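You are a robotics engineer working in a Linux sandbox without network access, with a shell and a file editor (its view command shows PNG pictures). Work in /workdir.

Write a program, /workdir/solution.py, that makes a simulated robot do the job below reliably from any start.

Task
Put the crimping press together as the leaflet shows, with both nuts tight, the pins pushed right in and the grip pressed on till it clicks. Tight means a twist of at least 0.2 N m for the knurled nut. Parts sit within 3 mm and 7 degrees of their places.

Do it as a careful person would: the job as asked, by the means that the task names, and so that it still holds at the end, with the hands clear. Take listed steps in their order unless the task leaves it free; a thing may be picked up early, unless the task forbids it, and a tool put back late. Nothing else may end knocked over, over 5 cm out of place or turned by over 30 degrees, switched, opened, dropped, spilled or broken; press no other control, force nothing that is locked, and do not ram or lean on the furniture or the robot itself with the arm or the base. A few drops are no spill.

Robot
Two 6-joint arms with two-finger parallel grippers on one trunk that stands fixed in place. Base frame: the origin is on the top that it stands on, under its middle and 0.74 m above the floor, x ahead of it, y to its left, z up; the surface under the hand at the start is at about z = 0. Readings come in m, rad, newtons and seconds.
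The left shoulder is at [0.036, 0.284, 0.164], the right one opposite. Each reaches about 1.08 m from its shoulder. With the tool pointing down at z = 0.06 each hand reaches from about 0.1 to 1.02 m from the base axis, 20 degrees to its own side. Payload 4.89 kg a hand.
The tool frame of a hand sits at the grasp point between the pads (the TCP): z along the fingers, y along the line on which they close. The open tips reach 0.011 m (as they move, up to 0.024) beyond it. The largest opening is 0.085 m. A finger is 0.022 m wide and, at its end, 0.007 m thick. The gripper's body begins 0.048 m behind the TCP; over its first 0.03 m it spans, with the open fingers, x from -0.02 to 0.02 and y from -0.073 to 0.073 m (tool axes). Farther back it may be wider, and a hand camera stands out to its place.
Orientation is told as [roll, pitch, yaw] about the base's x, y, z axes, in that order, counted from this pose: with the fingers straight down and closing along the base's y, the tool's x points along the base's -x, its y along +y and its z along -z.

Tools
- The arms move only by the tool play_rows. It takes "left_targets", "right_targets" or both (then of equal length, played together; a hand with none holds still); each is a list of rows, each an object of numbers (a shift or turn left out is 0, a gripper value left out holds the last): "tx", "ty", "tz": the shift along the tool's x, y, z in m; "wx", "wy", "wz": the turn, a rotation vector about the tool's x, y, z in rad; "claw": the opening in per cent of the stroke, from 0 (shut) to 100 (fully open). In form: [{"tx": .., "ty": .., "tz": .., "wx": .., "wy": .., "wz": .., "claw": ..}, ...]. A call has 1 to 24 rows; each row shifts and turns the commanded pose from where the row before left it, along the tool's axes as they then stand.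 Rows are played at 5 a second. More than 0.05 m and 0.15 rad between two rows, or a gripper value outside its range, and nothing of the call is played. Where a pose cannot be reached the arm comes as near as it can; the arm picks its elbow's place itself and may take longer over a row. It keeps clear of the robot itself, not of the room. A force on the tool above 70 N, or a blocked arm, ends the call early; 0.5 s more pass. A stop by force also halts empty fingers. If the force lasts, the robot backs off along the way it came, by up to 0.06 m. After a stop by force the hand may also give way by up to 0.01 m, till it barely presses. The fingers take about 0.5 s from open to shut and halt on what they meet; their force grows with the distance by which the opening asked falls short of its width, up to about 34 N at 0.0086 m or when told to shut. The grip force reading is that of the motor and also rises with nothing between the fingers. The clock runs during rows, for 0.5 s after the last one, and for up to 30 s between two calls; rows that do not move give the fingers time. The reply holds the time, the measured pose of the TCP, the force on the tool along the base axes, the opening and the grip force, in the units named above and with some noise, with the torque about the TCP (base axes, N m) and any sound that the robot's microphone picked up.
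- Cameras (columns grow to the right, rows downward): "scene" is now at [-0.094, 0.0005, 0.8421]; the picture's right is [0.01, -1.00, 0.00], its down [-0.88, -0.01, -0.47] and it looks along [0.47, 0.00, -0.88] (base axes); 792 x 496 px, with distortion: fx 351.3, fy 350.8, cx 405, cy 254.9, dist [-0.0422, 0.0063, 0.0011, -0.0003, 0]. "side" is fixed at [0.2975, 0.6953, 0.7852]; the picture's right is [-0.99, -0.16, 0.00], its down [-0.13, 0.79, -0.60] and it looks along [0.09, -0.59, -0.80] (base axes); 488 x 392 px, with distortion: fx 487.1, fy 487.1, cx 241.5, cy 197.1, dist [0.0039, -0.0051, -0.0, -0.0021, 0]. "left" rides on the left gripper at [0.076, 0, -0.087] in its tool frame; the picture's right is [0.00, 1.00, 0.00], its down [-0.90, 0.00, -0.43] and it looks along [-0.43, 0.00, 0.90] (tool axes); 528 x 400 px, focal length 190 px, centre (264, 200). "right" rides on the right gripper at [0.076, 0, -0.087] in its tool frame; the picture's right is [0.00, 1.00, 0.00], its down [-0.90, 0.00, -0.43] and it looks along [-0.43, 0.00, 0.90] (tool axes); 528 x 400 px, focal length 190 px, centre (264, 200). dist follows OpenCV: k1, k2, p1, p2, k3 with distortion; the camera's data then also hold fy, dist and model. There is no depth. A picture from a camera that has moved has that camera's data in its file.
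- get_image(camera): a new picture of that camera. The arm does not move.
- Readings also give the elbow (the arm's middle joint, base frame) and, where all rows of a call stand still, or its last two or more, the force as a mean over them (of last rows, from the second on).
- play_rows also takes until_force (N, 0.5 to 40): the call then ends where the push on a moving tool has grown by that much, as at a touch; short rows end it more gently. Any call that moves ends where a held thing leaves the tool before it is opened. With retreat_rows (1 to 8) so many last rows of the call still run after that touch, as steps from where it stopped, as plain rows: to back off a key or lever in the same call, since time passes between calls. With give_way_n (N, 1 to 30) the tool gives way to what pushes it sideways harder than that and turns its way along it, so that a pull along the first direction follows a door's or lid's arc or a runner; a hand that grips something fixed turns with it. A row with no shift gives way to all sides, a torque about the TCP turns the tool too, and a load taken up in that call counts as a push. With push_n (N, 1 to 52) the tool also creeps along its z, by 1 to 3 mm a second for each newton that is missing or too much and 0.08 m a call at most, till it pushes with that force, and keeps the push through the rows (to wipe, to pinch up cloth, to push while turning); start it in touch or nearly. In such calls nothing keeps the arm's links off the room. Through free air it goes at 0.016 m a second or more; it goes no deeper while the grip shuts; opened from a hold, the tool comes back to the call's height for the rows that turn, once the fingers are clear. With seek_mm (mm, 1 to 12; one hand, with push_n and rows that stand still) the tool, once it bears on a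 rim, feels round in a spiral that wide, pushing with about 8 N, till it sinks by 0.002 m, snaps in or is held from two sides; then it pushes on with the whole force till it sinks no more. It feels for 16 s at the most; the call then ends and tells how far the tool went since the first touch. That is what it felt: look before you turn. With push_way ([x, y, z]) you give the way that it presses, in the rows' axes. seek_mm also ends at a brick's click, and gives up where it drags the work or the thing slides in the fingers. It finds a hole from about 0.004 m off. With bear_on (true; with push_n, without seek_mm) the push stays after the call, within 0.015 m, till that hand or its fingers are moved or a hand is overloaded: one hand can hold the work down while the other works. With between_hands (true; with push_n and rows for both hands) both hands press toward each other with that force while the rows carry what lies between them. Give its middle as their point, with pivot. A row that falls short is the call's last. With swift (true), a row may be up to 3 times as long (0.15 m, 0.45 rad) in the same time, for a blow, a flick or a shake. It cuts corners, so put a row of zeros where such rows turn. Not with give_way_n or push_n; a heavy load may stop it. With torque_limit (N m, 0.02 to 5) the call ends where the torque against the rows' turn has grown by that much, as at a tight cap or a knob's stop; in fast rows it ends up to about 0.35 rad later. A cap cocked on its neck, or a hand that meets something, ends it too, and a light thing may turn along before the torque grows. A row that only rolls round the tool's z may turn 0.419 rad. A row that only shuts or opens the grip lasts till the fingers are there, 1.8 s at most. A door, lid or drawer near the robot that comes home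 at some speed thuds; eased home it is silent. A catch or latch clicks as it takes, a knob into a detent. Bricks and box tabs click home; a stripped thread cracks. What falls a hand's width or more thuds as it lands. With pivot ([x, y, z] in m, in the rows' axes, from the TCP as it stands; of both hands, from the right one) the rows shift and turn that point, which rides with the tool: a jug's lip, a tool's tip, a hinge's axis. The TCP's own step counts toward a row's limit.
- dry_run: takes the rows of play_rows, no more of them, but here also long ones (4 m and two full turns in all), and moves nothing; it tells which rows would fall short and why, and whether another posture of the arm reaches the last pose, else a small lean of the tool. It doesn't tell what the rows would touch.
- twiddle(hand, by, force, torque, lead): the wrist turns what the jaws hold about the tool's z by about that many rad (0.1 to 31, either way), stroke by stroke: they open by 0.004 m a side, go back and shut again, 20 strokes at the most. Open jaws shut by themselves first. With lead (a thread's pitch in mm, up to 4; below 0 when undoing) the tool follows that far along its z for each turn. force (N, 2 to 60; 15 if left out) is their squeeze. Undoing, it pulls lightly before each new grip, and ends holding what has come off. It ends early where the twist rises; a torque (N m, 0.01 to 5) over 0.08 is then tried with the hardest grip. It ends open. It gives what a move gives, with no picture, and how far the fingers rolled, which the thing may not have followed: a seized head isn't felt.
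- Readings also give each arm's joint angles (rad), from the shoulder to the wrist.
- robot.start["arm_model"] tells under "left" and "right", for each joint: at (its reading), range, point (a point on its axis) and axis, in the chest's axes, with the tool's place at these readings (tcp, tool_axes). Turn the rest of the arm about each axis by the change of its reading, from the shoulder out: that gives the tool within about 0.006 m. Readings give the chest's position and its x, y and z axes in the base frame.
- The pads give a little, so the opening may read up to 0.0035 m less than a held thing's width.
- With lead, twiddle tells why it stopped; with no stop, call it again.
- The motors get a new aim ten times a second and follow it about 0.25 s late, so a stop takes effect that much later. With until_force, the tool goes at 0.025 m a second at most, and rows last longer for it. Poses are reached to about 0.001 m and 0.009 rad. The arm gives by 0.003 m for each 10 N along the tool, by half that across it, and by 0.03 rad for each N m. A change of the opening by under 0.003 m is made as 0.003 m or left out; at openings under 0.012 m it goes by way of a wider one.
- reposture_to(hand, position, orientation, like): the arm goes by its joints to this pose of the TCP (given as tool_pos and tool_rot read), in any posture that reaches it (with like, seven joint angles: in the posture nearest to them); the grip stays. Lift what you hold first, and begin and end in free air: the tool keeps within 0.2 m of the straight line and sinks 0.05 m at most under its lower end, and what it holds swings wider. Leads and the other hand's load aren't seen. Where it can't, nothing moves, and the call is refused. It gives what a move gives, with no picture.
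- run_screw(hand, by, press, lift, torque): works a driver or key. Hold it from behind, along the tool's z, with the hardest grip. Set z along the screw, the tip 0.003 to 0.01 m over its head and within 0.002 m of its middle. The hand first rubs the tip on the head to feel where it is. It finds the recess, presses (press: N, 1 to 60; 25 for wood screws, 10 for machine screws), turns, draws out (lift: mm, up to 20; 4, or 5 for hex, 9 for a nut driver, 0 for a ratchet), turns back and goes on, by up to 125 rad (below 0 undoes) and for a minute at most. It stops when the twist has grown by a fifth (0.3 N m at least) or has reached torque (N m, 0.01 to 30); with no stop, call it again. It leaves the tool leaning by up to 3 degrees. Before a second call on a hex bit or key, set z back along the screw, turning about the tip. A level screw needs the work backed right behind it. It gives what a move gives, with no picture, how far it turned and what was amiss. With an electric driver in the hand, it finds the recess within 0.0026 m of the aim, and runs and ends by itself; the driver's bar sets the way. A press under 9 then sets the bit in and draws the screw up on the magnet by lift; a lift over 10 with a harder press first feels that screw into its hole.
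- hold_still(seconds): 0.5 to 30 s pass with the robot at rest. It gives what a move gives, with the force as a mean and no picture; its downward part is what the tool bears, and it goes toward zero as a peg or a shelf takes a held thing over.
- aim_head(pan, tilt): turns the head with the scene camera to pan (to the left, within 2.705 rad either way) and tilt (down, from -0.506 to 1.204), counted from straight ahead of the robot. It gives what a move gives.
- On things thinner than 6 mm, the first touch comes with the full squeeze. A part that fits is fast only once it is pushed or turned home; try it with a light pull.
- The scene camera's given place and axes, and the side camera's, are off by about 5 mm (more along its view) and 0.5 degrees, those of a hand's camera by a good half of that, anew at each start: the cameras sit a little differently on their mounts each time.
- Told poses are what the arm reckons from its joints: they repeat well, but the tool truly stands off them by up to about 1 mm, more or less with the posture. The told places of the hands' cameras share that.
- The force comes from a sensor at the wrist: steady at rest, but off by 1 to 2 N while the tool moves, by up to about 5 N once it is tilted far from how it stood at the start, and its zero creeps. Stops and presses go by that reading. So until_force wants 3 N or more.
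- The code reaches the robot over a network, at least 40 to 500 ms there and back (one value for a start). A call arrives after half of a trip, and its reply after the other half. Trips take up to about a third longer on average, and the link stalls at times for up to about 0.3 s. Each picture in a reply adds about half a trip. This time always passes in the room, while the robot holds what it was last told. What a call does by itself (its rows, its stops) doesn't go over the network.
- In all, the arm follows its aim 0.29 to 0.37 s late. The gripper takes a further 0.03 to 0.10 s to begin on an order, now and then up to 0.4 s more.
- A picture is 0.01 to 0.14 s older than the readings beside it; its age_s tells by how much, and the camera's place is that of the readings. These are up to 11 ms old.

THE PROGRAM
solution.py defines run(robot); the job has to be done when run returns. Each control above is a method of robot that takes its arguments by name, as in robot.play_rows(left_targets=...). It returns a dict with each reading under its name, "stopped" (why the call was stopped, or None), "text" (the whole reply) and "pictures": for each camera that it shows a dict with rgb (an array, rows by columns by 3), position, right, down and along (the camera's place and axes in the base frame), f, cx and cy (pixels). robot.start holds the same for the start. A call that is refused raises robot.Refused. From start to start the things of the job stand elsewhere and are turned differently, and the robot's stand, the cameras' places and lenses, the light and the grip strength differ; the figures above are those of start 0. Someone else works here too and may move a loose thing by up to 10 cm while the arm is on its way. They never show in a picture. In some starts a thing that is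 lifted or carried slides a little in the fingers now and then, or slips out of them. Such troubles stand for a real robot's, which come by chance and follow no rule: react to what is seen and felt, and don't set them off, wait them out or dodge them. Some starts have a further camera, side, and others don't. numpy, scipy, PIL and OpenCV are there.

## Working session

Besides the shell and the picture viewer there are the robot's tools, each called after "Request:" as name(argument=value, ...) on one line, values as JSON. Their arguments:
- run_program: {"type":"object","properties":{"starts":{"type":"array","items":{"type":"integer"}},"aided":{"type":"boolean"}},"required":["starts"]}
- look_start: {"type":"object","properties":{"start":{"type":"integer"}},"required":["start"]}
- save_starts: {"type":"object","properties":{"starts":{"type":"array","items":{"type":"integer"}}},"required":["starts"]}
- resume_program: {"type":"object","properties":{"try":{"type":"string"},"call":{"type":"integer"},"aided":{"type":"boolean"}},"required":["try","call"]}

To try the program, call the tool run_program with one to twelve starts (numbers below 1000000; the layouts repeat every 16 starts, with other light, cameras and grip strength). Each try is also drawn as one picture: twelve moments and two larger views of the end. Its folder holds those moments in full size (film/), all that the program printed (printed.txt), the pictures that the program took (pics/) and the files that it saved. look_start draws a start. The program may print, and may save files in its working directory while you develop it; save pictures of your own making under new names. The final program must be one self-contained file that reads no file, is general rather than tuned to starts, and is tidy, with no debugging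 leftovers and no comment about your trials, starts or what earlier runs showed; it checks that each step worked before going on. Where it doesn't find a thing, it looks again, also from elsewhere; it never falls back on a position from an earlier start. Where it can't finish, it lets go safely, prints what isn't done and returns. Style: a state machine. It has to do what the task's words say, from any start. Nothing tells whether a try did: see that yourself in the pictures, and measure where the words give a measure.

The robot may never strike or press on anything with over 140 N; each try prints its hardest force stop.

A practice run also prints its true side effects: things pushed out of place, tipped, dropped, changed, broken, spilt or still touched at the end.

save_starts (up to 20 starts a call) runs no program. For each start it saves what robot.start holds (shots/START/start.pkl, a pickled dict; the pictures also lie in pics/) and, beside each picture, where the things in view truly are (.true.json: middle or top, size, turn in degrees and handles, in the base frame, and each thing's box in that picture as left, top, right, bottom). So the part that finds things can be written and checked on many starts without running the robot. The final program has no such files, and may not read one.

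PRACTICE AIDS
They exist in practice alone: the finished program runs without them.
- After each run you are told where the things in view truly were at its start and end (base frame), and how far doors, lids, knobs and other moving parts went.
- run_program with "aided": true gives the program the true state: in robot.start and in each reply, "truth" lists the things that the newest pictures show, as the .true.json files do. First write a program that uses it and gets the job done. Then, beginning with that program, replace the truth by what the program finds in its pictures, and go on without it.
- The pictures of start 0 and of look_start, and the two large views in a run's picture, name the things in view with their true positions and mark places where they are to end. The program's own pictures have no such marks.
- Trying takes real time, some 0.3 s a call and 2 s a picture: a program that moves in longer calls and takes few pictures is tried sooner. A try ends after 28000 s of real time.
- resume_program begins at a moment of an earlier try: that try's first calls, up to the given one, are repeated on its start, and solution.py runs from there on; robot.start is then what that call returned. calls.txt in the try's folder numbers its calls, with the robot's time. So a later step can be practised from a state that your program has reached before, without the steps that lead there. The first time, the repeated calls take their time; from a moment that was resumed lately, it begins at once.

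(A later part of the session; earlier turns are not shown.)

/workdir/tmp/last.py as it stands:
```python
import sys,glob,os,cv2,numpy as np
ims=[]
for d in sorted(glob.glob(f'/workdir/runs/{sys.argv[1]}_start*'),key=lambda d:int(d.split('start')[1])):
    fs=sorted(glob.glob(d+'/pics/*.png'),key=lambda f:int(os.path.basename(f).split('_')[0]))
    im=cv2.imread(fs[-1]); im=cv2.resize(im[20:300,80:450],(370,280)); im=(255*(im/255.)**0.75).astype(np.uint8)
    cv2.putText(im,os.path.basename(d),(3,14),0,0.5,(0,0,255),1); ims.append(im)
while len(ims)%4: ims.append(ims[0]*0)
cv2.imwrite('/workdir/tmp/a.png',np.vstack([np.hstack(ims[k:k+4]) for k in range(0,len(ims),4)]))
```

Request:
run_program(starts=[212,213,214,215,216,217,218,219,220,221,222,223])

```text
start 212: the program ran to its end; ended at 1004 s after 441 calls; force stops 0; side effects: none; picture: runs/028_start212/film.png
truly, at the start (base frame, m): anvil die middle [0.202, 0.155, 0.02], turned 71.0 degrees; die pin middle [0.413, 0.115, 0.057], turned -90.0 degrees; spring seat middle [0.449, 0.206, 0.015], turned 158.0 degrees; return spring middle [0.484, 0.262, 0.011], turned 87.0 degrees; guide bush middle [0.351, -0.123, 0.019], turned 146.0 degrees; spring seat middle [0.389, 0.248, 0.015], turned 18.0 degrees; return spring middle [0.186, 0.253, 0.029], turned 0.0 degrees; guide bush middle [0.409, 0.081, 0.019], turned 66.0 degrees; ram plate middle [0.31, 0.339, 0.015], turned 109.0 degrees; crimping punch middle [0.263, 0.102, 0.034], turned 58.0 degrees; thrust cap middle [0.261, -0.418, 0.025], turned -103.0 degrees; press head middle [0.4, -0.065, 0.029], turned -90.0 degrees; cam lever middle [0.385, -0.297, 0.047], turned -90.0 degrees; pivot pin middle [0.3, -0.24, 0.025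], turned -90.0 degrees; knurled nut middle [0.238, -0.216, 0.017], turned -176.0 degrees; knurled nut middle [0.205, -0.28, 0.017], turned -90.0 degrees
truly, at the end (base frame, m): anvil die middle [0.27, -0.065, 0.044], turned 90.0 degrees; die pin middle [0.244, -0.065, 0.035], turned -59.0 degrees; spring seat middle [0.27, 0.011, 0.039], turned 160.0 degrees; return spring middle [0.271, -0.141, 0.065], turned -170.0 degrees; guide bush middle [0.27, 0.011, 0.094], turned 102.0 degrees; spring seat middle [0.27, -0.141, 0.039], turned 37.0 degrees; return spring middle [0.27, 0.011, 0.065], turned 74.0 degrees; guide bush middle [0.27, -0.141, 0.094], turned 158.0 degrees; ram plate middle [0.271, -0.065, 0.097], turned 90.0 degrees; crimping punch middle [0.271, -0.065, 0.089], turned 90.0 degrees; thrust cap middle [0.271, -0.065, 0.124], turned -105.0 degrees; press head middle [0.271, -0.066, 0.145], turned -90.0 degrees; cam lever middle [0.271, -0.112, 0.173], turned -91.0 degrees; pivot pin middle [0.265, -0.066, 0.152], turned -90.0 degrees; knurled nut middle [0.27, 0.011, 0.146], turned 142.0 degrees; knurled nut middle [0.27, -0.141, 0.146], turned -154.0 degrees
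the anvil die is in
the die pin is in
the spring seat is in
the spring seat is in
the return spring is in
the return spring is in
the guide bush is in
the guide bush is not where it was
the guide bush is in
the ram plate is in
the crimping punch is in
the thrust cap is in
the press head is in
the knurled nut is in
PICK: the knurled nut slipped from the fingers
the knurled nut is in
the cam lever is in
the pivot pin is in
the grip is in
the press is assembled

start 213: the program ran to its end; ended at 874 s after 431 calls; force stops 0; side effects: none; picture: runs/028_start213/film.png
truly, at the start (base frame, m): anvil die middle [0.275, 0.205, 0.02], turned -179.0 degrees; die pin middle [0.463, 0.215, 0.057], turned -90.0 degrees; spring seat middle [0.211, 0.008, 0.015], turned 168.0 degrees; return spring middle [0.235, 0.055, 0.029], turned 1.0 degrees; guide bush middle [0.491, 0.168, 0.019], turned 37.0 degrees; spring seat middle [0.423, 0.3, 0.015], turned 160.0 degrees; return spring middle [0.228, 0.135, 0.029], turned 123.0 degrees; guide bush middle [0.389, 0.18, 0.019], turned 42.0 degrees; ram plate middle [0.3, 0.403, 0.017], turned -49.0 degrees; crimping punch middle [0.199, 0.251, 0.025], turned 69.0 degrees; thrust cap middle [0.27, -0.272, 0.025], turned 25.0 degrees; press head middle [0.45, 0.035, 0.029], turned -90.0 degrees; cam lever middle [0.435, -0.197, 0.047], turned -90.0 degrees; pivot pin middle [0.35, -0.14, 0.025], turned -90.0 degrees; knurled nut middle [0.309, -0.097, 0.017], turned 107.0 degrees; knurled nut middle [0.245, -0.17, 0.017], turned 145.0 degrees
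truly, at the end (base frame, m): anvil die middle [0.32, 0.036, 0.044], turned -90.0 degrees; die pin middle [0.294, 0.035, 0.035], turned -72.0 degrees; spring seat middle [0.32, 0.111, 0.039], turned -168.0 degrees; return spring middle [0.319, -0.041, 0.065], turned 34.0 degrees; guide bush middle [0.32, -0.04, 0.094], turned 50.0 degrees; spring seat middle [0.32, -0.041, 0.039], turned 170.0 degrees; return spring middle [0.32, 0.112, 0.065], turned 149.0 degrees; guide bush middle [0.32, 0.112, 0.094], turned 55.0 degrees; ram plate middle [0.32, 0.036, 0.097], turned -90.0 degrees; crimping punch middle [0.32, 0.035, 0.089], turned 125.0 degrees; thrust cap middle [0.32, 0.035, 0.124], turned -6.0 degrees; press head middle [0.32, 0.036, 0.145], turned -90.0 degrees; cam lever middle [0.32, -0.01, 0.173], turned -90.0 degrees; pivot pin middle [0.314, 0.036, 0.152], turned -91.0 degrees; knurled nut middle [0.32, 0.111, 0.146], turned 148.0 degrees; knurled nut middle [0.32, -0.041, 0.146], turned 93.0 degrees
the anvil die is in
the die pin is in
the spring seat is in
the spring seat is in
the return spring is in
the return spring is in
the guide bush is in
the guide bush is in
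the ram plate is in
the crimping punch is in
the thrust cap is in
ALIGN: the press head slipped from the fingers
the press head is not in its place
the press head is in
the knurled nut is in
the knurled nut is in
the cam lever is in
the pivot pin is in
the grip is in
the press is assembled

start 214: the program ran to its end; ended at 1066 s after 471 calls; force stops 0; side effects: none; picture: runs/028_start214/film.png
truly, at the start (base frame, m): anvil die middle [0.223, -0.016, 0.02], turned 141.0 degrees; die pin middle [0.463, 0.115, 0.057], turned -90.0 degrees; spring seat middle [0.203, 0.09, 0.012], turned 57.0 degrees; return spring middle [0.325, 0.095, 0.029], turned -90.0 degrees; guide bush middle [0.488, 0.008, 0.019], turned -50.0 degrees; spring seat middle [0.425, 0.199, 0.015], turned 74.0 degrees; return spring middle [0.284, 0.074, 0.029], turned 95.0 degrees; guide bush middle [0.385, 0.12, 0.019], turned -19.0 degrees; ram plate middle [0.28, 0.284, 0.017], turned 145.0 degrees; crimping punch middle [0.481, 0.259, 0.034], turned -61.0 degrees; thrust cap middle [0.177, -0.399, 0.016], turned -55.0 degrees; press head middle [0.427, -0.099, 0.029], turned -90.0 degrees; cam lever middle [0.435, -0.297, 0.047], turned -90.0 degrees; pivot pin middle [0.35, -0.24, 0.025], turned -90.0 degrees; knurled nut middle [0.194, -0.249, 0.013], turned -89.0 degrees; knurled nut middle [0.231, -0.298, 0.017], turned -10.0 degrees
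truly, at the end (base frame, m): anvil die middle [0.32, -0.065, 0.044], turned 90.0 degrees; die pin middle [0.294, -0.065, 0.035], turned -60.0 degrees; spring seat middle [0.32, 0.011, 0.039], turned 75.0 degrees; return spring middle [0.319, -0.142, 0.065], turned -53.0 degrees; guide bush middle [0.319, -0.141, 0.094], turned -17.0 degrees; spring seat middle [0.32, -0.141, 0.039], turned 88.0 degrees; return spring middle [0.32, 0.011, 0.065], turned 129.0 degrees; guide bush middle [0.32, 0.011, 0.094], turned 0.0 degrees; ram plate middle [0.319, -0.065, 0.097], turned 90.0 degrees; crimping punch middle [0.319, -0.065, 0.089], turned -43.0 degrees; thrust cap middle [0.319, -0.065, 0.124], turned -54.0 degrees; press head middle [0.319, -0.064, 0.145], turned -90.0 degrees; cam lever middle [0.319, -0.11, 0.173], turned -88.0 degrees; pivot pin middle [0.313, -0.064, 0.152], turned -90.0 degrees; knurled nut middle [0.32, -0.141, 0.146], turned -43.0 degrees; knurled nut middle [0.32, 0.011, 0.146], turned -52.0 degrees
the anvil die is in
the die pin is in
the spring seat is in
the spring seat is in
the return spring is in
the return spring is in
the guide bush is in
the guide bush is in
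the ram plate is in
the crimping punch is in
the thrust cap is in
the press head is in
PICK: the fingers missed the knurled nut
the knurled nut is in
the knurled nut is in
the cam lever is in
the pivot pin is in
the grip is in
the press is assembled

start 215: the program ran to its end; ended at 1024 s after 434 calls; force stops 0; side effects: none; picture: runs/028_start215/film.png
truly, at the start (base frame, m): anvil die middle [0.231, 0.101, 0.02], turned 35.0 degrees; die pin middle [0.463, 0.115, 0.057], turned -90.0 degrees; spring seat middle [0.321, 0.061, 0.015], turned 85.0 degrees; return spring middle [0.221, 0.045, 0.029], turned 102.0 degrees; guide bush middle [0.403, -0.155, 0.019], turned 123.0 degrees; spring seat middle [0.229, 0.254, 0.015], turned -114.0 degrees; return spring middle [0.427, 0.204, 0.029], turned 43.0 degrees; guide bush middle [0.397, 0.139, 0.019], turned 11.0 degrees; ram plate middle [0.376, 0.291, 0.017], turned -29.0 degrees; crimping punch middle [0.51, 0.197, 0.025], turned -92.0 degrees; thrust cap middle [0.194, -0.41, 0.019], turned -179.0 degrees; press head middle [0.45, -0.065, 0.029], turned -90.0 degrees; cam lever middle [0.435, -0.297, 0.047], turned -90.0 degrees; pivot pin middle [0.35, -0.24, 0.025], turned -90.0 degrees; knurled nut middle [0.214, -0.178, 0.017], turned 126.0 degrees; knurled nut middle [0.293, -0.259, 0.017], turned 81.0 degrees
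truly, at the end (base frame, m): anvil die middle [0.319, -0.064, 0.044], turned 90.0 degrees; die pin middle [0.293, -0.065, 0.035], turned -66.0 degrees; spring seat middle [0.319, 0.012, 0.039], turned 22.0 degrees; return spring middle [0.319, 0.012, 0.065], turned 142.0 degrees; guide bush middle [0.319, -0.14, 0.094], turned 106.0 degrees; spring seat middle [0.319, -0.14, 0.039], turned -80.0 degrees; return spring middle [0.318, -0.14, 0.065], turned 72.0 degrees; guide bush middle [0.319, 0.012, 0.094], turned 41.0 degrees; ram plate middle [0.319, -0.064, 0.097], turned -90.0 degrees; crimping punch middle [0.319, -0.064, 0.089], turned -79.0 degrees; thrust cap middle [0.319, -0.064, 0.124], turned 177.0 degrees; press head middle [0.318, -0.064, 0.145], turned -90.0 degrees; cam lever middle [0.319, -0.11, 0.173], turned -89.0 degrees; pivot pin middle [0.313, -0.063, 0.152], turned -90.0 degrees; knurled nut middle [0.319, 0.012, 0.146], turned 72.0 degrees; knurled nut middle [0.319, -0.14, 0.146], turned 41.0 degrees
the anvil die is in
the die pin is in
the spring seat is in
the spring seat is in
the return spring is in
PICK: the fingers missed the return spring
the return spring is in
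the guide bush is in
the guide bush is in
the ram plate is in
the crimping punch is in
the thrust cap is in
the press head is in
the knurled nut is in
the knurled nut is in
the cam lever is in
the pivot pin is in
the grip is in
the press is assembled

start 216: the program ran to its end; ended at 961 s after 443 calls; force stops 0; side effects: none; picture: runs/028_start216/film.png
truly, at the start (base frame, m): anvil die middle [0.211, 0.277, 0.02], turned 130.0 degrees; die pin middle [0.463, 0.115, 0.057], turned -90.0 degrees; spring seat middle [0.282, 0.168, 0.015], turned -114.0 degrees; return spring middle [0.179, -0.169, 0.011], turned -91.0 degrees; guide bush middle [0.404, 0.158, 0.019], turned -153.0 degrees; spring seat middle [0.213, 0.168, 0.015], turned -81.0 degrees; return spring middle [0.315, 0.096, 0.029], turned 113.0 degrees; guide bush middle [0.401, -0.054, 0.019], turned -4.0 degrees; ram plate middle [0.357, 0.299, 0.017], turned -56.0 degrees; crimping punch middle [0.511, 0.266, 0.025], turned 12.0 degrees; thrust cap middle [0.259, -0.438, 0.025], turned -4.0 degrees; press head middle [0.45, -0.065, 0.029], turned -90.0 degrees; cam lever middle [0.435, -0.296, 0.047], turned -90.0 degrees; pivot pin middle [0.35, -0.24, 0.025], turned -90.0 degrees; knurled nut middle [0.228, -0.235, 0.017], turned -169.0 degrees; knurled nut middle [0.291, -0.286, 0.017], turned -26.0 degrees
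truly, at the end (base frame, m): anvil die middle [0.32, -0.065, 0.044], turned -90.0 degrees; die pin middle [0.294, -0.065, 0.035], turned -61.0 degrees; spring seat middle [0.32, 0.011, 0.039], turned -79.0 degrees; return spring middle [0.321, -0.141, 0.065], turned 132.0 degrees; guide bush middle [0.32, -0.14, 0.094], turned -132.0 degrees; spring seat middle [0.32, -0.141, 0.039], turned -47.0 degrees; return spring middle [0.319, 0.011, 0.065], turned 140.0 degrees; guide bush middle [0.32, 0.012, 0.094], turned -34.0 degrees; ram plate middle [0.32, -0.064, 0.097], turned -90.0 degrees; crimping punch middle [0.32, -0.064, 0.089], turned 17.0 degrees; thrust cap middle [0.32, -0.064, 0.124], turned -4.0 degrees; press head middle [0.32, -0.064, 0.145], turned -90.0 degrees; cam lever middle [0.32, -0.11, 0.173], turned -89.0 degrees; pivot pin middle [0.314, -0.064, 0.152], turned -91.0 degrees; knurled nut middle [0.32, 0.012, 0.146], turned 153.0 degrees; knurled nut middle [0.32, -0.14, 0.146], turned -61.0 degrees
the anvil die is in
the die pin is in
the spring seat is in
the spring seat is in
the return spring is in
the return spring is in
the guide bush is in
the guide bush is in
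the ram plate is in
the crimping punch is in
the thrust cap is in
the press head is in
the knurled nut is in
the knurled nut is in
the cam lever is in
the pivot pin is in
the grip is in
the press is assembled

start 217: the program ran to its end; ended at 1010 s after 447 calls; force stops 0; side effects: none; picture: runs/028_start217/film.png
truly, at the start (base frame, m): anvil die middle [0.226, 0.312, 0.02], turned -65.0 degrees; die pin middle [0.463, 0.165, 0.057], turned -90.0 degrees; spring seat middle [0.234, 0.183, 0.015], turned -126.0 degrees; return spring middle [0.325, 0.145, 0.029], turned -90.0 degrees; guide bush middle [0.392, 0.176, 0.019], turned 105.0 degrees; spring seat middle [0.217, 0.056, 0.015], turned -28.0 degrees; return spring middle [0.218, 0.236, 0.029], turned -32.0 degrees; guide bush middle [0.404, 0.099, 0.019], turned 44.0 degrees; ram plate middle [0.385, 0.342, 0.017], turned 179.0 degrees; crimping punch middle [0.283, 0.123, 0.034], turned 140.0 degrees; thrust cap middle [0.287, -0.275, 0.025], turned -89.0 degrees; press head middle [0.45, -0.015, 0.029], turned -90.0 degrees; cam lever middle [0.435, -0.247, 0.047], turned -90.0 degrees; pivot pin middle [0.35, -0.19, 0.025], turned -90.0 degrees; knurled nut middle [0.2, -0.19, 0.011], turned 124.0 degrees; knurled nut middle [0.196, -0.236, 0.013], turned 89.0 degrees
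truly, at the end (base frame, m): anvil die middle [0.32, -0.015, 0.044], turned 91.0 degrees; die pin middle [0.294, -0.015, 0.035], turned -71.0 degrees; spring seat middle [0.32, -0.091, 0.039], turned -104.0 degrees; return spring middle [0.32, 0.062, 0.065], turned -62.0 degrees; guide bush middle [0.32, -0.091, 0.094], turned 132.0 degrees; spring seat middle [0.32, 0.061, 0.039], turned 15.0 degrees; return spring middle [0.32, -0.091, 0.065], turned 2.0 degrees; guide bush middle [0.32, 0.061, 0.094], turned 73.0 degrees; ram plate middle [0.32, -0.014, 0.097], turned 90.0 degrees; crimping punch middle [0.32, -0.015, 0.089], turned 172.0 degrees; thrust cap middle [0.32, -0.015, 0.124], turned -105.0 degrees; press head middle [0.32, -0.015, 0.145], turned -90.0 degrees; cam lever middle [0.32, -0.061, 0.173], turned -89.0 degrees; pivot pin middle [0.315, -0.015, 0.152], turned -90.0 degrees; knurled nut middle [0.32, 0.061, 0.146], turned 105.0 degrees; knurled nut middle [0.32, -0.091, 0.146], turned 34.0 degrees
INSERT: the anvil die stopped 2.7 mm short of its place
the anvil die is in
the die pin is in
the spring seat is in
the spring seat is in
the return spring is in
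the return spring is in
the guide bush is in
the guide bush is in
the ram plate is in
the crimping punch is in
the thrust cap is in
the press head is in
the knurled nut is in
the knurled nut is in
the cam lever is in
the pivot pin is in
the grip is in
the press is assembled

start 218: the program ran to its end; ended at 872 s after 421 calls; force stops 0; side effects: none; picture: runs/028_start218/film.png
truly, at the start (base frame, m): anvil die middle [0.199, 0.094, 0.017], turned -90.0 degrees; die pin middle [0.463, 0.065, 0.057], turned -90.0 degrees; spring seat middle [0.288, 0.124, 0.015], turned -120.0 degrees; return spring middle [0.231, -0.136, 0.029], turned -108.0 degrees; guide bush middle [0.412, 0.063, 0.019], turned -40.0 degrees; spring seat middle [0.214, 0.224, 0.015], turned -21.0 degrees; return spring middle [0.282, 0.031, 0.029], turned 16.0 degrees; guide bush middle [0.438, 0.007, 0.019], turned -76.0 degrees; ram plate middle [0.331, 0.222, 0.017], turned 35.0 degrees; crimping punch middle [0.51, 0.199, 0.025], turned 96.0 degrees; thrust cap middle [0.281, -0.421, 0.025], turned 165.0 degrees; press head middle [0.45, -0.115, 0.029], turned -90.0 degrees; cam lever middle [0.435, -0.346, 0.047], turned -90.0 degrees; pivot pin middle [0.35, -0.29, 0.025], turned -90.0 degrees; knurled nut middle [0.22, -0.237, 0.017], turned -95.0 degrees; knurled nut middle [0.212, -0.323, 0.017], turned 117.0 degrees
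truly, at the end (base frame, m): anvil die middle [0.32, -0.114, 0.044], turned -90.0 degrees; die pin middle [0.294, -0.114, 0.035], turned -63.0 degrees; spring seat middle [0.32, -0.038, 0.039], turned -93.0 degrees; return spring middle [0.32, -0.19, 0.065], turned -146.0 degrees; guide bush middle [0.32, -0.191, 0.094], turned -11.0 degrees; spring seat middle [0.32, -0.19, 0.039], turned 13.0 degrees; return spring middle [0.321, -0.038, 0.065], turned 48.0 degrees; guide bush middle [0.321, -0.038, 0.094], turned -121.0 degrees; ram plate middle [0.32, -0.114, 0.097], turned -90.0 degrees; crimping punch middle [0.32, -0.114, 0.089], turned 107.0 degrees; thrust cap middle [0.32, -0.114, 0.124], turned 164.0 degrees; press head middle [0.32, -0.114, 0.145], turned -91.0 degrees; cam lever middle [0.32, -0.16, 0.173], turned -93.0 degrees; pivot pin middle [0.314, -0.114, 0.152], turned -90.0 degrees; knurled nut middle [0.32, -0.038, 0.146], turned -157.0 degrees; knurled nut middle [0.32, -0.19, 0.146], turned 48.0 degrees
the anvil die is in
the die pin is in
the spring seat is in
the spring seat is in
the return spring is in
the return spring is in
the guide bush is in
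the guide bush is in
the ram plate is in
the crimping punch is in
the thrust cap is in
the press head is in
the knurled nut is in
the knurled nut is in
the cam lever is in
the pivot pin is in
the grip is in
the press is assembled

start 219: the program ran to its end; ended at 894 s after 422 calls; force stops 0; side effects: none; picture: runs/028_start219/film.png
truly, at the start (base frame, m): anvil die middle [0.211, 0.272, 0.02], turned -16.0 degrees; die pin middle [0.463, 0.115, 0.057], turned -90.0 degrees; spring seat middle [0.307, 0.073, 0.015], turned -169.0 degrees; return spring middle [0.234, -0.098, 0.029], turned 25.0 degrees; guide bush middle [0.495, -0.039, 0.019], turned -105.0 degrees; spring seat middle [0.411, 0.163, 0.015], turned -137.0 degrees; return spring middle [0.294, 0.141, 0.029], turned -89.0 degrees; guide bush middle [0.355, 0.139, 0.019], turned 26.0 degrees; ram plate middle [0.363, 0.291, 0.017], turned 141.0 degrees; crimping punch middle [0.231, 0.032, 0.034], turned 128.0 degrees; thrust cap middle [0.264, -0.393, 0.025], turned -14.0 degrees; press head middle [0.409, -0.089, 0.029], turned -96.0 degrees; cam lever middle [0.435, -0.296, 0.047], turned -90.0 degrees; pivot pin middle [0.35, -0.24, 0.025], turned -90.0 degrees; knurled nut middle [0.201, -0.265, 0.011], turned 118.0 degrees; knurled nut middle [0.255, -0.28, 0.017], turned -90.0 degrees
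truly, at the end (base frame, m): anvil die middle [0.32, -0.064, 0.044], turned 90.0 degrees; die pin middle [0.295, -0.064, 0.035], turned -74.0 degrees; spring seat middle [0.32, 0.012, 0.039], turned -132.0 degrees; return spring middle [0.32, -0.141, 0.065], turned 0.0 degrees; guide bush middle [0.32, -0.14, 0.094], turned -135.0 degrees; spring seat middle [0.32, -0.14, 0.039], turned -120.0 degrees; return spring middle [0.321, 0.011, 0.065], turned -55.0 degrees; guide bush middle [0.32, 0.012, 0.094], turned 54.0 degrees; ram plate middle [0.32, -0.064, 0.097], turned 90.0 degrees; crimping punch middle [0.32, -0.064, 0.089], turned 170.0 degrees; thrust cap middle [0.32, -0.064, 0.124], turned -29.0 degrees; press head middle [0.32, -0.064, 0.145], turned -90.0 degrees; cam lever middle [0.319, -0.11, 0.173], turned -87.0 degrees; pivot pin middle [0.314, -0.063, 0.152], turned -90.0 degrees; knurled nut middle [0.32, -0.14, 0.146], turned -4.0 degrees; knurled nut middle [0.32, 0.012, 0.146], turned -127.0 degrees
the anvil die is in
the die pin is in
the spring seat is in
the spring seat is in
the return spring is in
the return spring is in
the guide bush is in
the guide bush is in
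the ram plate is in
the crimping punch is in
the thrust cap is in
the press head is in
the knurled nut is in
the knurled nut is in
the cam lever has slid in the fingers
the cam lever is in
the pivot pin is in
the grip is in
the press is assembled

start 220: the program ran to its end; ended at 920 s after 418 calls; force stops 0; side effects: none; picture: runs/028_start220/film.png
truly, at the start (base frame, m): anvil die middle [0.309, 0.144, 0.02], turned -29.0 degrees; die pin middle [0.463, 0.115, 0.057], turned -90.0 degrees; spring seat middle [0.198, 0.074, 0.006], turned 124.0 degrees; return spring middle [0.253, 0.227, 0.029], turned -178.0 degrees; guide bush middle [0.494, -0.117, 0.019], turned -163.0 degrees; spring seat middle [0.221, 0.276, 0.015], turned -90.0 degrees; return spring middle [0.228, -0.117, 0.029], turned 95.0 degrees; guide bush middle [0.411, 0.1, 0.019], turned -40.0 degrees; ram plate middle [0.395, 0.291, 0.017], turned 17.0 degrees; crimping punch middle [0.409, 0.195, 0.034], turned 156.0 degrees; thrust cap middle [0.223, -0.341, 0.025], turned -107.0 degrees; press head middle [0.42, -0.092, 0.029], turned 108.0 degrees; cam lever middle [0.435, -0.297, 0.047], turned -90.0 degrees; pivot pin middle [0.35, -0.24, 0.025], turned -90.0 degrees; knurled nut middle [0.283, -0.215, 0.017], turned 38.0 degrees; knurled nut middle [0.236, -0.289, 0.017], turned -25.0 degrees
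truly, at the end (base frame, m): anvil die middle [0.32, -0.065, 0.044], turned -90.0 degrees; die pin middle [0.294, -0.065, 0.035], turned -61.0 degrees; spring seat middle [0.32, 0.012, 0.039], turned 123.0 degrees; return spring middle [0.321, -0.141, 0.065], turned -157.0 degrees; guide bush middle [0.32, -0.14, 0.094], turned 168.0 degrees; spring seat middle [0.32, -0.141, 0.039], turned -45.0 degrees; return spring middle [0.319, 0.011, 0.065], turned 74.0 degrees; guide bush middle [0.32, 0.011, 0.094], turned -9.0 degrees; ram plate middle [0.32, -0.064, 0.097], turned -90.0 degrees; crimping punch middle [0.319, -0.064, 0.089], turned 171.0 degrees; thrust cap middle [0.319, -0.064, 0.124], turned -146.0 degrees; press head middle [0.32, -0.064, 0.145], turned -90.0 degrees; cam lever middle [0.32, -0.11, 0.173], turned -89.0 degrees; pivot pin middle [0.314, -0.063, 0.152], turned -91.0 degrees; knurled nut middle [0.32, 0.012, 0.146], turned -9.0 degrees; knurled nut middle [0.32, -0.14, 0.146], turned -76.0 degrees
the anvil die is in
the die pin is in
the spring seat is in
the spring seat is in
the return spring is in
the return spring is in
the guide bush is in
the guide bush is in
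the ram plate is in
the crimping punch is in
INSERT: the thrust cap stopped 3.0 mm short of its place
the thrust cap is in
the press head is in
the knurled nut is in
the knurled nut is in
the cam lever is in
the pivot pin is in
the grip is in
the press is assembled

start 221: the program ran to its end; ended at 875 s after 420 calls; force stops 0; side effects: none; picture: runs/028_start221/film.png
truly, at the start (base frame, m): anvil die middle [0.219, 0.025, 0.02], turned -143.0 degrees; die pin middle [0.463, 0.115, 0.057], turned -90.0 degrees; spring seat middle [0.241, 0.195, 0.015], turned -62.0 degrees; return spring middle [0.217, 0.271, 0.029], turned -136.0 degrees; guide bush middle [0.396, 0.018, 0.019], turned -163.0 degrees; spring seat middle [0.204, 0.128, 0.012], turned 74.0 degrees; return spring middle [0.459, 0.27, 0.029], turned 39.0 degrees; guide bush middle [0.484, 0.057, 0.019], turned 160.0 degrees; ram plate middle [0.374, 0.283, 0.017], turned -66.0 degrees; crimping punch middle [0.301, 0.149, 0.034], turned 15.0 degrees; thrust cap middle [0.211, -0.425, 0.025], turned 72.0 degrees; press head middle [0.483, -0.069, 0.029], turned -84.0 degrees; cam lever middle [0.435, -0.297, 0.047], turned -90.0 degrees; pivot pin middle [0.35, -0.24, 0.025], turned -90.0 degrees; knurled nut middle [0.197, -0.205, 0.008], turned 145.0 degrees; knurled nut middle [0.2, -0.283, 0.01], turned -22.0 degrees
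truly, at the end (base frame, m): anvil die middle [0.32, -0.065, 0.044], turned -90.0 degrees; die pin middle [0.295, -0.065, 0.035], turned -72.0 degrees; spring seat middle [0.32, -0.142, 0.039], turned -32.0 degrees; return spring middle [0.321, 0.012, 0.065], turned -75.0 degrees; guide bush middle [0.321, 0.011, 0.094], turned -134.0 degrees; spring seat middle [0.321, 0.011, 0.039], turned 88.0 degrees; return spring middle [0.321, -0.142, 0.065], turned 51.0 degrees; guide bush middle [0.321, -0.141, 0.094], turned -171.0 degrees; ram plate middle [0.321, -0.065, 0.097], turned -90.0 degrees; crimping punch middle [0.321, -0.065, 0.089], turned 36.0 degrees; thrust cap middle [0.321, -0.065, 0.124], turned 39.0 degrees; press head middle [0.32, -0.066, 0.145], turned -91.0 degrees; cam lever middle [0.321, -0.112, 0.173], turned -94.0 degrees; pivot pin middle [0.315, -0.065, 0.152], turned -90.0 degrees; knurled nut middle [0.32, 0.011, 0.146], turned 121.0 degrees; knurled nut middle [0.32, -0.141, 0.146], turned -78.0 degrees
the anvil die is in
the die pin is in
the spring seat is in
the spring seat is in
the return spring is in
the return spring is in
the guide bush is in
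the guide bush is in
the ram plate is in
the crimping punch is in
the thrust cap is in
the press head is in
the knurled nut is in
the knurled nut has slid in the fingers
the knurled nut is in
the cam lever is in
the pivot pin is in
the grip is in
the press is assembled

start 222: the program ran to its end; ended at 1033 s after 455 calls; force stops 0; side effects: none; picture: runs/028_start222/film.png
truly, at the start (base frame, m): anvil die middle [0.28, 0.261, 0.02], turned -15.0 degrees; die pin middle [0.463, 0.215, 0.057], turned -90.0 degrees; spring seat middle [0.225, 0.054, 0.015], turned -18.0 degrees; return spring middle [0.408, 0.279, 0.029], turned 141.0 degrees; guide bush middle [0.44, 0.156, 0.019], turned -163.0 degrees; spring seat middle [0.256, 0.366, 0.015], turned 91.0 degrees; return spring middle [0.23, 0.007, 0.029], turned 163.0 degrees; guide bush middle [0.497, 0.182, 0.019], turned 4.0 degrees; ram plate middle [0.402, 0.428, 0.016], turned 48.0 degrees; crimping punch middle [0.51, 0.332, 0.025], turned -179.0 degrees; thrust cap middle [0.074, -0.261, 0.016], turned -137.0 degrees; press head middle [0.45, 0.035, 0.029], turned -90.0 degrees; cam lever middle [0.435, -0.197, 0.047], turned -90.0 degrees; pivot pin middle [0.35, -0.14, 0.025], turned -90.0 degrees; knurled nut middle [0.317, -0.098, 0.017], turned -156.0 degrees; knurled nut middle [0.255, -0.18, 0.017], turned -90.0 degrees
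truly, at the end (base frame, m): anvil die middle [0.32, 0.035, 0.044], turned 90.0 degrees; die pin middle [0.294, 0.035, 0.035], turned -70.0 degrees; spring seat middle [0.32, 0.111, 0.039], turned 19.0 degrees; return spring middle [0.32, -0.041, 0.065], turned 156.0 degrees; guide bush middle [0.32, 0.111, 0.094], turned -106.0 degrees; spring seat middle [0.32, -0.041, 0.039], turned 101.0 degrees; return spring middle [0.32, 0.112, 0.065], turned -145.0 degrees; guide bush middle [0.32, -0.041, 0.094], turned 18.0 degrees; ram plate middle [0.32, 0.035, 0.097], turned -90.0 degrees; crimping punch middle [0.32, 0.035, 0.089], turned -178.0 degrees; thrust cap middle [0.32, 0.035, 0.124], turned 131.0 degrees; press head middle [0.32, 0.035, 0.145], turned -90.0 degrees; cam lever middle [0.32, -0.011, 0.173], turned -89.0 degrees; pivot pin middle [0.314, 0.036, 0.152], turned -90.0 degrees; knurled nut middle [0.32, 0.111, 0.146], turned -102.0 degrees; knurled nut middle [0.32, -0.041, 0.146], turned -142.0 degrees
ALIGN: the anvil die slipped from the fingers
the anvil die is in
the die pin is in
the spring seat is in
the spring seat is in
the return spring is in
the return spring is in
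the guide bush is in
the guide bush is in
the ram plate is not where it was
the ram plate is in
the crimping punch is in
the thrust cap is in
the press head is in
the knurled nut is in
the knurled nut is in
the cam lever is in
the pivot pin is in
the grip is in
the press is assembled

start 223: the program ran to its end; ended at 927 s after 411 calls; force stops 0; side effects: none; picture: runs/028_start223/film.png
truly, at the start (base frame, m): anvil die middle [0.223, 0.005, 0.02], turned -86.0 degrees; die pin middle [0.463, 0.215, 0.057], turned -90.0 degrees; spring seat middle [0.483, 0.299, 0.015], turned -92.0 degrees; return spring middle [0.3, 0.212, 0.029], turned -30.0 degrees; guide bush middle [0.423, 0.172, 0.019], turned 158.0 degrees; spring seat middle [0.225, 0.213, 0.015], turned 0.0 degrees; return spring middle [0.174, 0.132, 0.011], turned -90.0 degrees; guide bush middle [0.411, 0.113, 0.019], turned -170.0 degrees; ram plate middle [0.259, 0.377, 0.017], turned -71.0 degrees; crimping punch middle [0.215, 0.25, 0.034], turned 33.0 degrees; thrust cap middle [0.102, -0.256, 0.016], turned -19.0 degrees; press head middle [0.473, -0.024, 0.029], turned -99.0 degrees; cam lever middle [0.435, -0.196, 0.047], turned -90.0 degrees; pivot pin middle [0.35, -0.14, 0.025], turned -90.0 degrees; knurled nut middle [0.302, -0.178, 0.017], turned 76.0 degrees; knurled nut middle [0.199, -0.145, 0.009], turned 16.0 degrees
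truly, at the end (base frame, m): anvil die middle [0.32, 0.035, 0.044], turned -90.0 degrees; die pin middle [0.294, 0.035, 0.035], turned -71.0 degrees; spring seat middle [0.32, -0.04, 0.039], turned -133.0 degrees; return spring middle [0.32, 0.112, 0.065], turned -6.0 degrees; guide bush middle [0.32, -0.04, 0.094], turned 157.0 degrees; spring seat middle [0.32, 0.112, 0.039], turned 56.0 degrees; return spring middle [0.32, -0.04, 0.065], turned 2.0 degrees; guide bush middle [0.32, 0.112, 0.094], turned -139.0 degrees; ram plate middle [0.32, 0.036, 0.097], turned -90.0 degrees; crimping punch middle [0.32, 0.036, 0.089], turned 78.0 degrees; thrust cap middle [0.32, 0.036, 0.124], turned -110.0 degrees; press head middle [0.32, 0.036, 0.145], turned -90.0 degrees; cam lever middle [0.32, -0.01, 0.173], turned -89.0 degrees; pivot pin middle [0.315, 0.036, 0.152], turned -90.0 degrees; knurled nut middle [0.32, -0.04, 0.146], turned 23.0 degrees; knurled nut middle [0.32, 0.112, 0.146], turned -33.0 degrees
the anvil die is in
the die pin is in
the spring seat is in
the spring seat is in
the return spring is in
the return spring is in
the guide bush is in
the guide bush is in
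the ram plate is in
the crimping punch is in
the thrust cap is in
the press head is in
the knurled nut is in
the knurled nut is in
the cam lever is in
the pivot pin is in
the grip is in
the press is assembled
```

```bash
cd /workdir && python3 tmp/last.py 028
```

```text
(no output)
```

View /workdir/tmp/a.png

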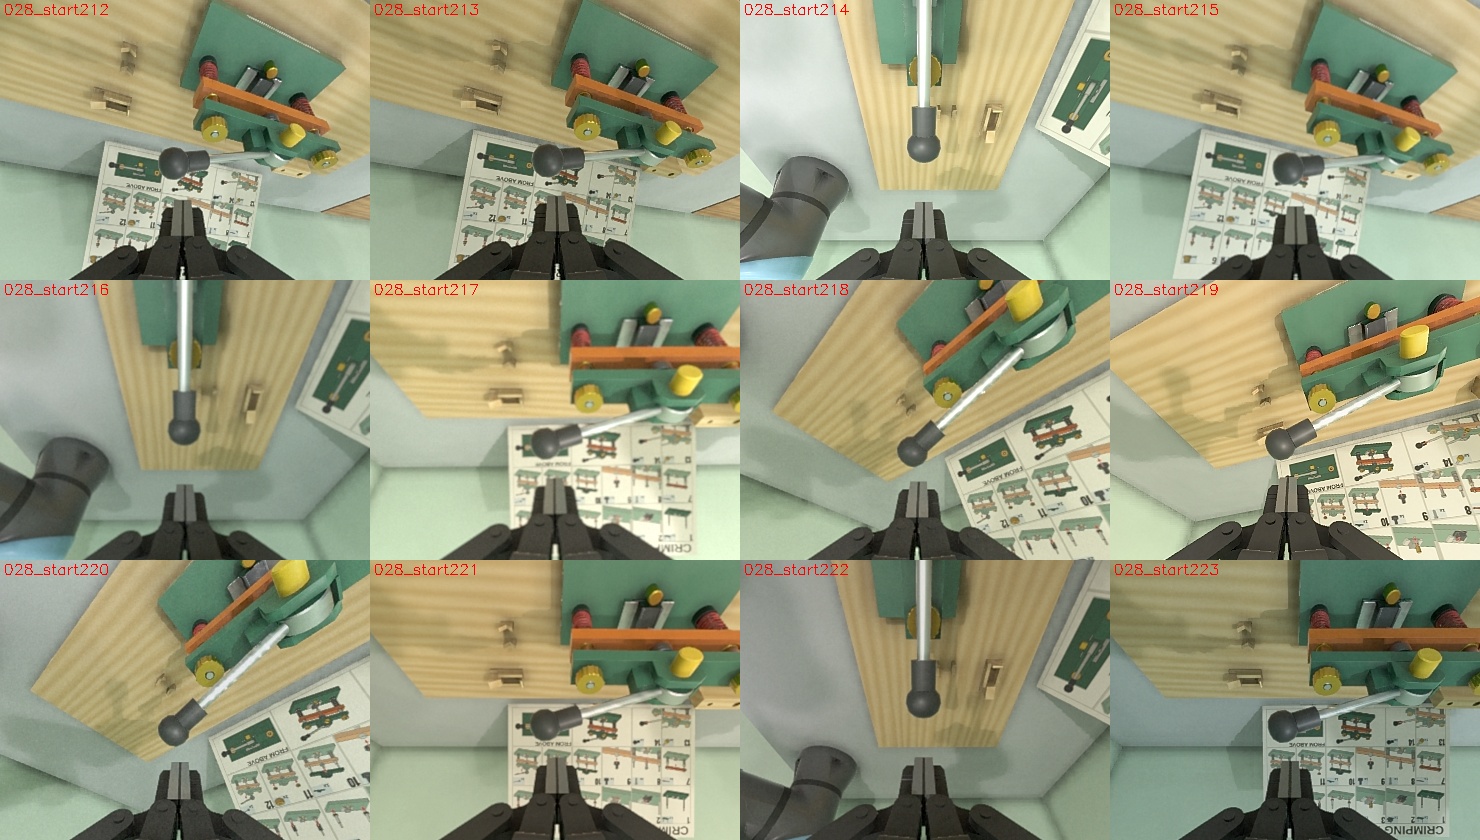

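View /workdir/runs/028_start213/film.png

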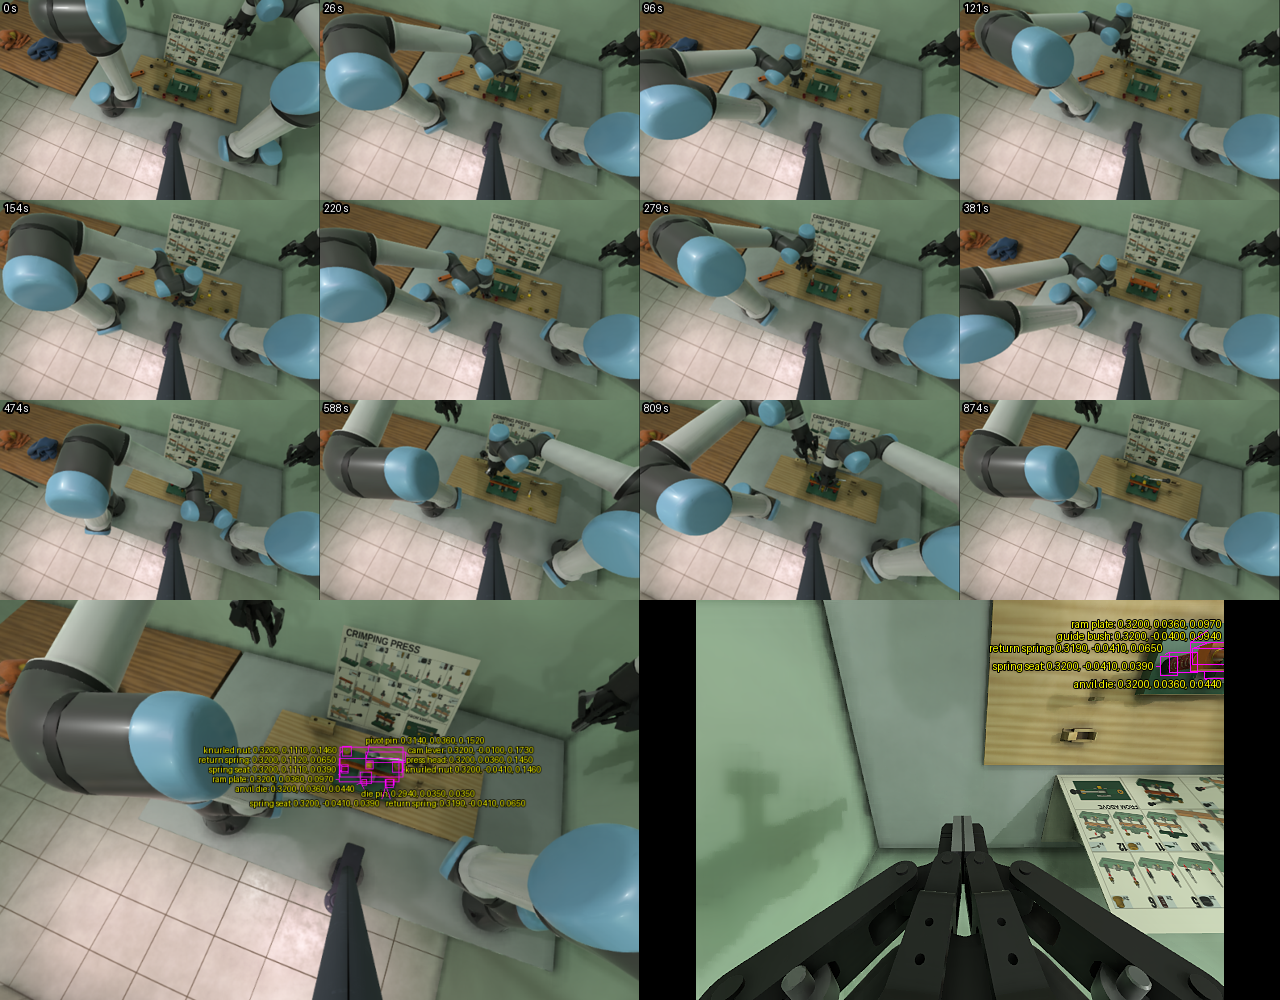

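```bash
cd /workdir && cat tmp/g2.py; cat dev/e12.py; cat dev/final.py | head -40
```

```text
exec(open('/workdir/dev/lib.py').read())
# dropped-pose planner test
def setup(s,done):
    rig=Rig(FakeRobot(s)); G=pickle.load(open(f'/workdir/tmp/cal{s}.pkl','rb'))[0]
    w=rig.world=World(G,[a.linkage.foot for a in rig.arms]); rig.reading=dict(rig.reading)
    for a in rig.arms:
        T=a.parking; rig.reading.update({a.side+'_tool_pos':T[:3,3]/1000,a.side+'_tool_rot':np.zeros(3)}); a.aim=T
    for st in LEAFLET[:done]:
        w.things.append(Thing(st.kind,G@st.place)); w.things[-1].fitted=True
    return rig,w,Planner(rig)
def chain(P,w,th,step,depth=0):
    for _,st,ceiling in P.options([th],step,True):
        g=P.grasp(th,st,ceiling=ceiling)
        if g:
            txt=f'{g.arm.side[0]}{g.cost:.0f}h{g.hold.cost:.0f}({lean_of(g.pick)/DEG:.0f}>{lean_of(g.delivery.place@g.hold.tool)/DEG:.0f})'
            if st is step: return [txt]
            if depth==3: return ['LOOP']
            T=g.delivery.place; V=variants(th.kind,st.place)[:,2,:3]; up=V[(V@T[2,:3]).argmax()]
            th.pose=T if st is BACK_TO_HOLDER else w.dropped(th.shape,pose(apply(T,th.shape.middle))@swing(T[:3,:3]@up,Z)@pose(-apply(T,th.shape.middle))@T)
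            return ['R'+txt]+chain(P,w,th,step,depth+1)
    return ['NONE']
if __name__=='__main__':
  rng=np.random.default_rng(1); N=int(sys.argv[1])
  for i in map(int,sys.argv[2:]):
    step=LEAFLET[i]; kind=step.kind
    for down,period in kind.downs:
        if down@step.place[2,:3]<-0.9: continue
        res=[]; t0=time.time()
        for n in range(N):
            rig,w,P=setup([2,5,10,4][n%4],i)
            while True:
                spot=np.array([rng.uniform(-130,190),rng.uniform(-350,350),0])
                T=w.dropped(kind.shape,w.frame@pose(spot)@turn(rng.uniform(0,6.28)*Z)@swing(down,-Z)@pose(-kind.shape.middle))
                sk=placed(T,kind.shape.skin); g=w.ground(sk[:,:3])
                if g.min()==g.max() and w.gap(sk,[BOARD,TABLE])>(-0.1 if g[0]>30 else 2): break
            th=Thing(kind,T); w.things.append(th)
            c=chain(P,w,th,step); res.append('+'.join(c)+(str(spot[:2].round().astype(int).tolist()) if c[-1] in('LOOP','NONE') else ''))
        print(kind.name,down.round(1),f'{(time.time()-t0)/N:.1f}s',' '.join(res),flush=True)
# stress test: let parts go at random moments of the carry
DROP = {k: 0.0 for k in KINDS}; DROP.update({LEVER: 1.0, DIE_PIN: 0.6, PIVOT_PIN: 0.0})
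_align, _dropped, _rng = Job.align, set(), None
def _truth(job, name):
    tr = getattr(job.rig, 'truth', None)
    return [(np.round(1000 * np.array(t['centre'])).astype(int).tolist(), t.get('tilt')) for t in (tr['things'] if isinstance(tr, dict) else tr or []) if t['name'] == name]
def align(self):
    global _rng
    if _rng is None: _rng = np.random.default_rng(int(self.rig.robot.start['pictures']['scene']['rgb'].sum()) + SEED)
    arm, key = self.arm, len(self.todo)
    if key not in _dropped:
        _dropped.add(key)
        if _rng.random() < DROP[self.step.kind]:
            poses = arm.route(arm.aim, shift(z=4) @ Fitting(arm, self.step, self.world.frame, self.delivery).start, arm.opening, True)
            if poses:
                k = int(_rng.integers(3, len(poses) + 2)); head, tail = poses[:max(k - 2, 0)], (poses + poses[-1:] * 2)[max(k - 2, 0):k + 1]
                if head: arm.follow(head)
                arm.play(tail, arm.held_width + 8)
                print('DROP', self.step.kind.name, k, len(poses), arm.pose[:3, 3].round())
                self.rig.call('get_image', camera='scene'); note('TRUE', _truth(self, self.step.kind.name))
                self.rig.call('hold_still', seconds=2); self.rig.call('get_image', camera='scene'); print('TRUE', _truth(self, self.step.kind.name))
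                arm.set_opening(0)
    return _align(self)
Job.align = align
SEED = 2
#!/usr/bin/env python3
"""Build the tidy solution.py: the sources without note lines."""
import glob,ast,re,collections
s=''.join(open(f).read() for f in sorted(glob.glob('/workdir/src/*.py')))
s=''.join(l for l in s.splitlines(True) if not l.lstrip().startswith('note('))
assert not re.search(r'\b(note|off)\(',s)
tree=ast.parse(s); open('/workdir/solution.py','w').write(s)
words=collections.Counter(re.findall(r'[A-Za-z_]\w*',s))
names={n.name for n in ast.walk(tree) if isinstance(n,(ast.FunctionDef,ast.ClassDef))}|{n.id for n in ast.walk(tree) if isinstance(n,ast.Name) and isinstance(n.ctx,ast.Store)}|{n.attr for n in ast.walk(tree) if isinstance(n,ast.Attribute) and isinstance(n.ctx,ast.Store)}|{(a.asname or a.name) for n in ast.walk(tree) if isinstance(n,(ast.Import,ast.ImportFrom)) for a in n.names}
print('used once:',sorted(n for n in names if words[n]<2))
for f in [n for n in ast.walk(tree) if isinstance(n,ast.FunctionDef)]:
    st={n.id for n in ast.walk(f) if isinstance(n,ast.Name) and isinstance(n.ctx,ast.Store)}|{a.arg for a in f.args.args}
    ld={n.id for n in ast.walk(f) if isinstance(n,ast.Name) and isinstance(n.ctx,ast.Load)}
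    if st-ld-{'_','self'}: print('unused in',f.name,st-ld-{'_','self'})
print(s.count('\n'),'lines; longest',max(map(len,s.splitlines())))
```

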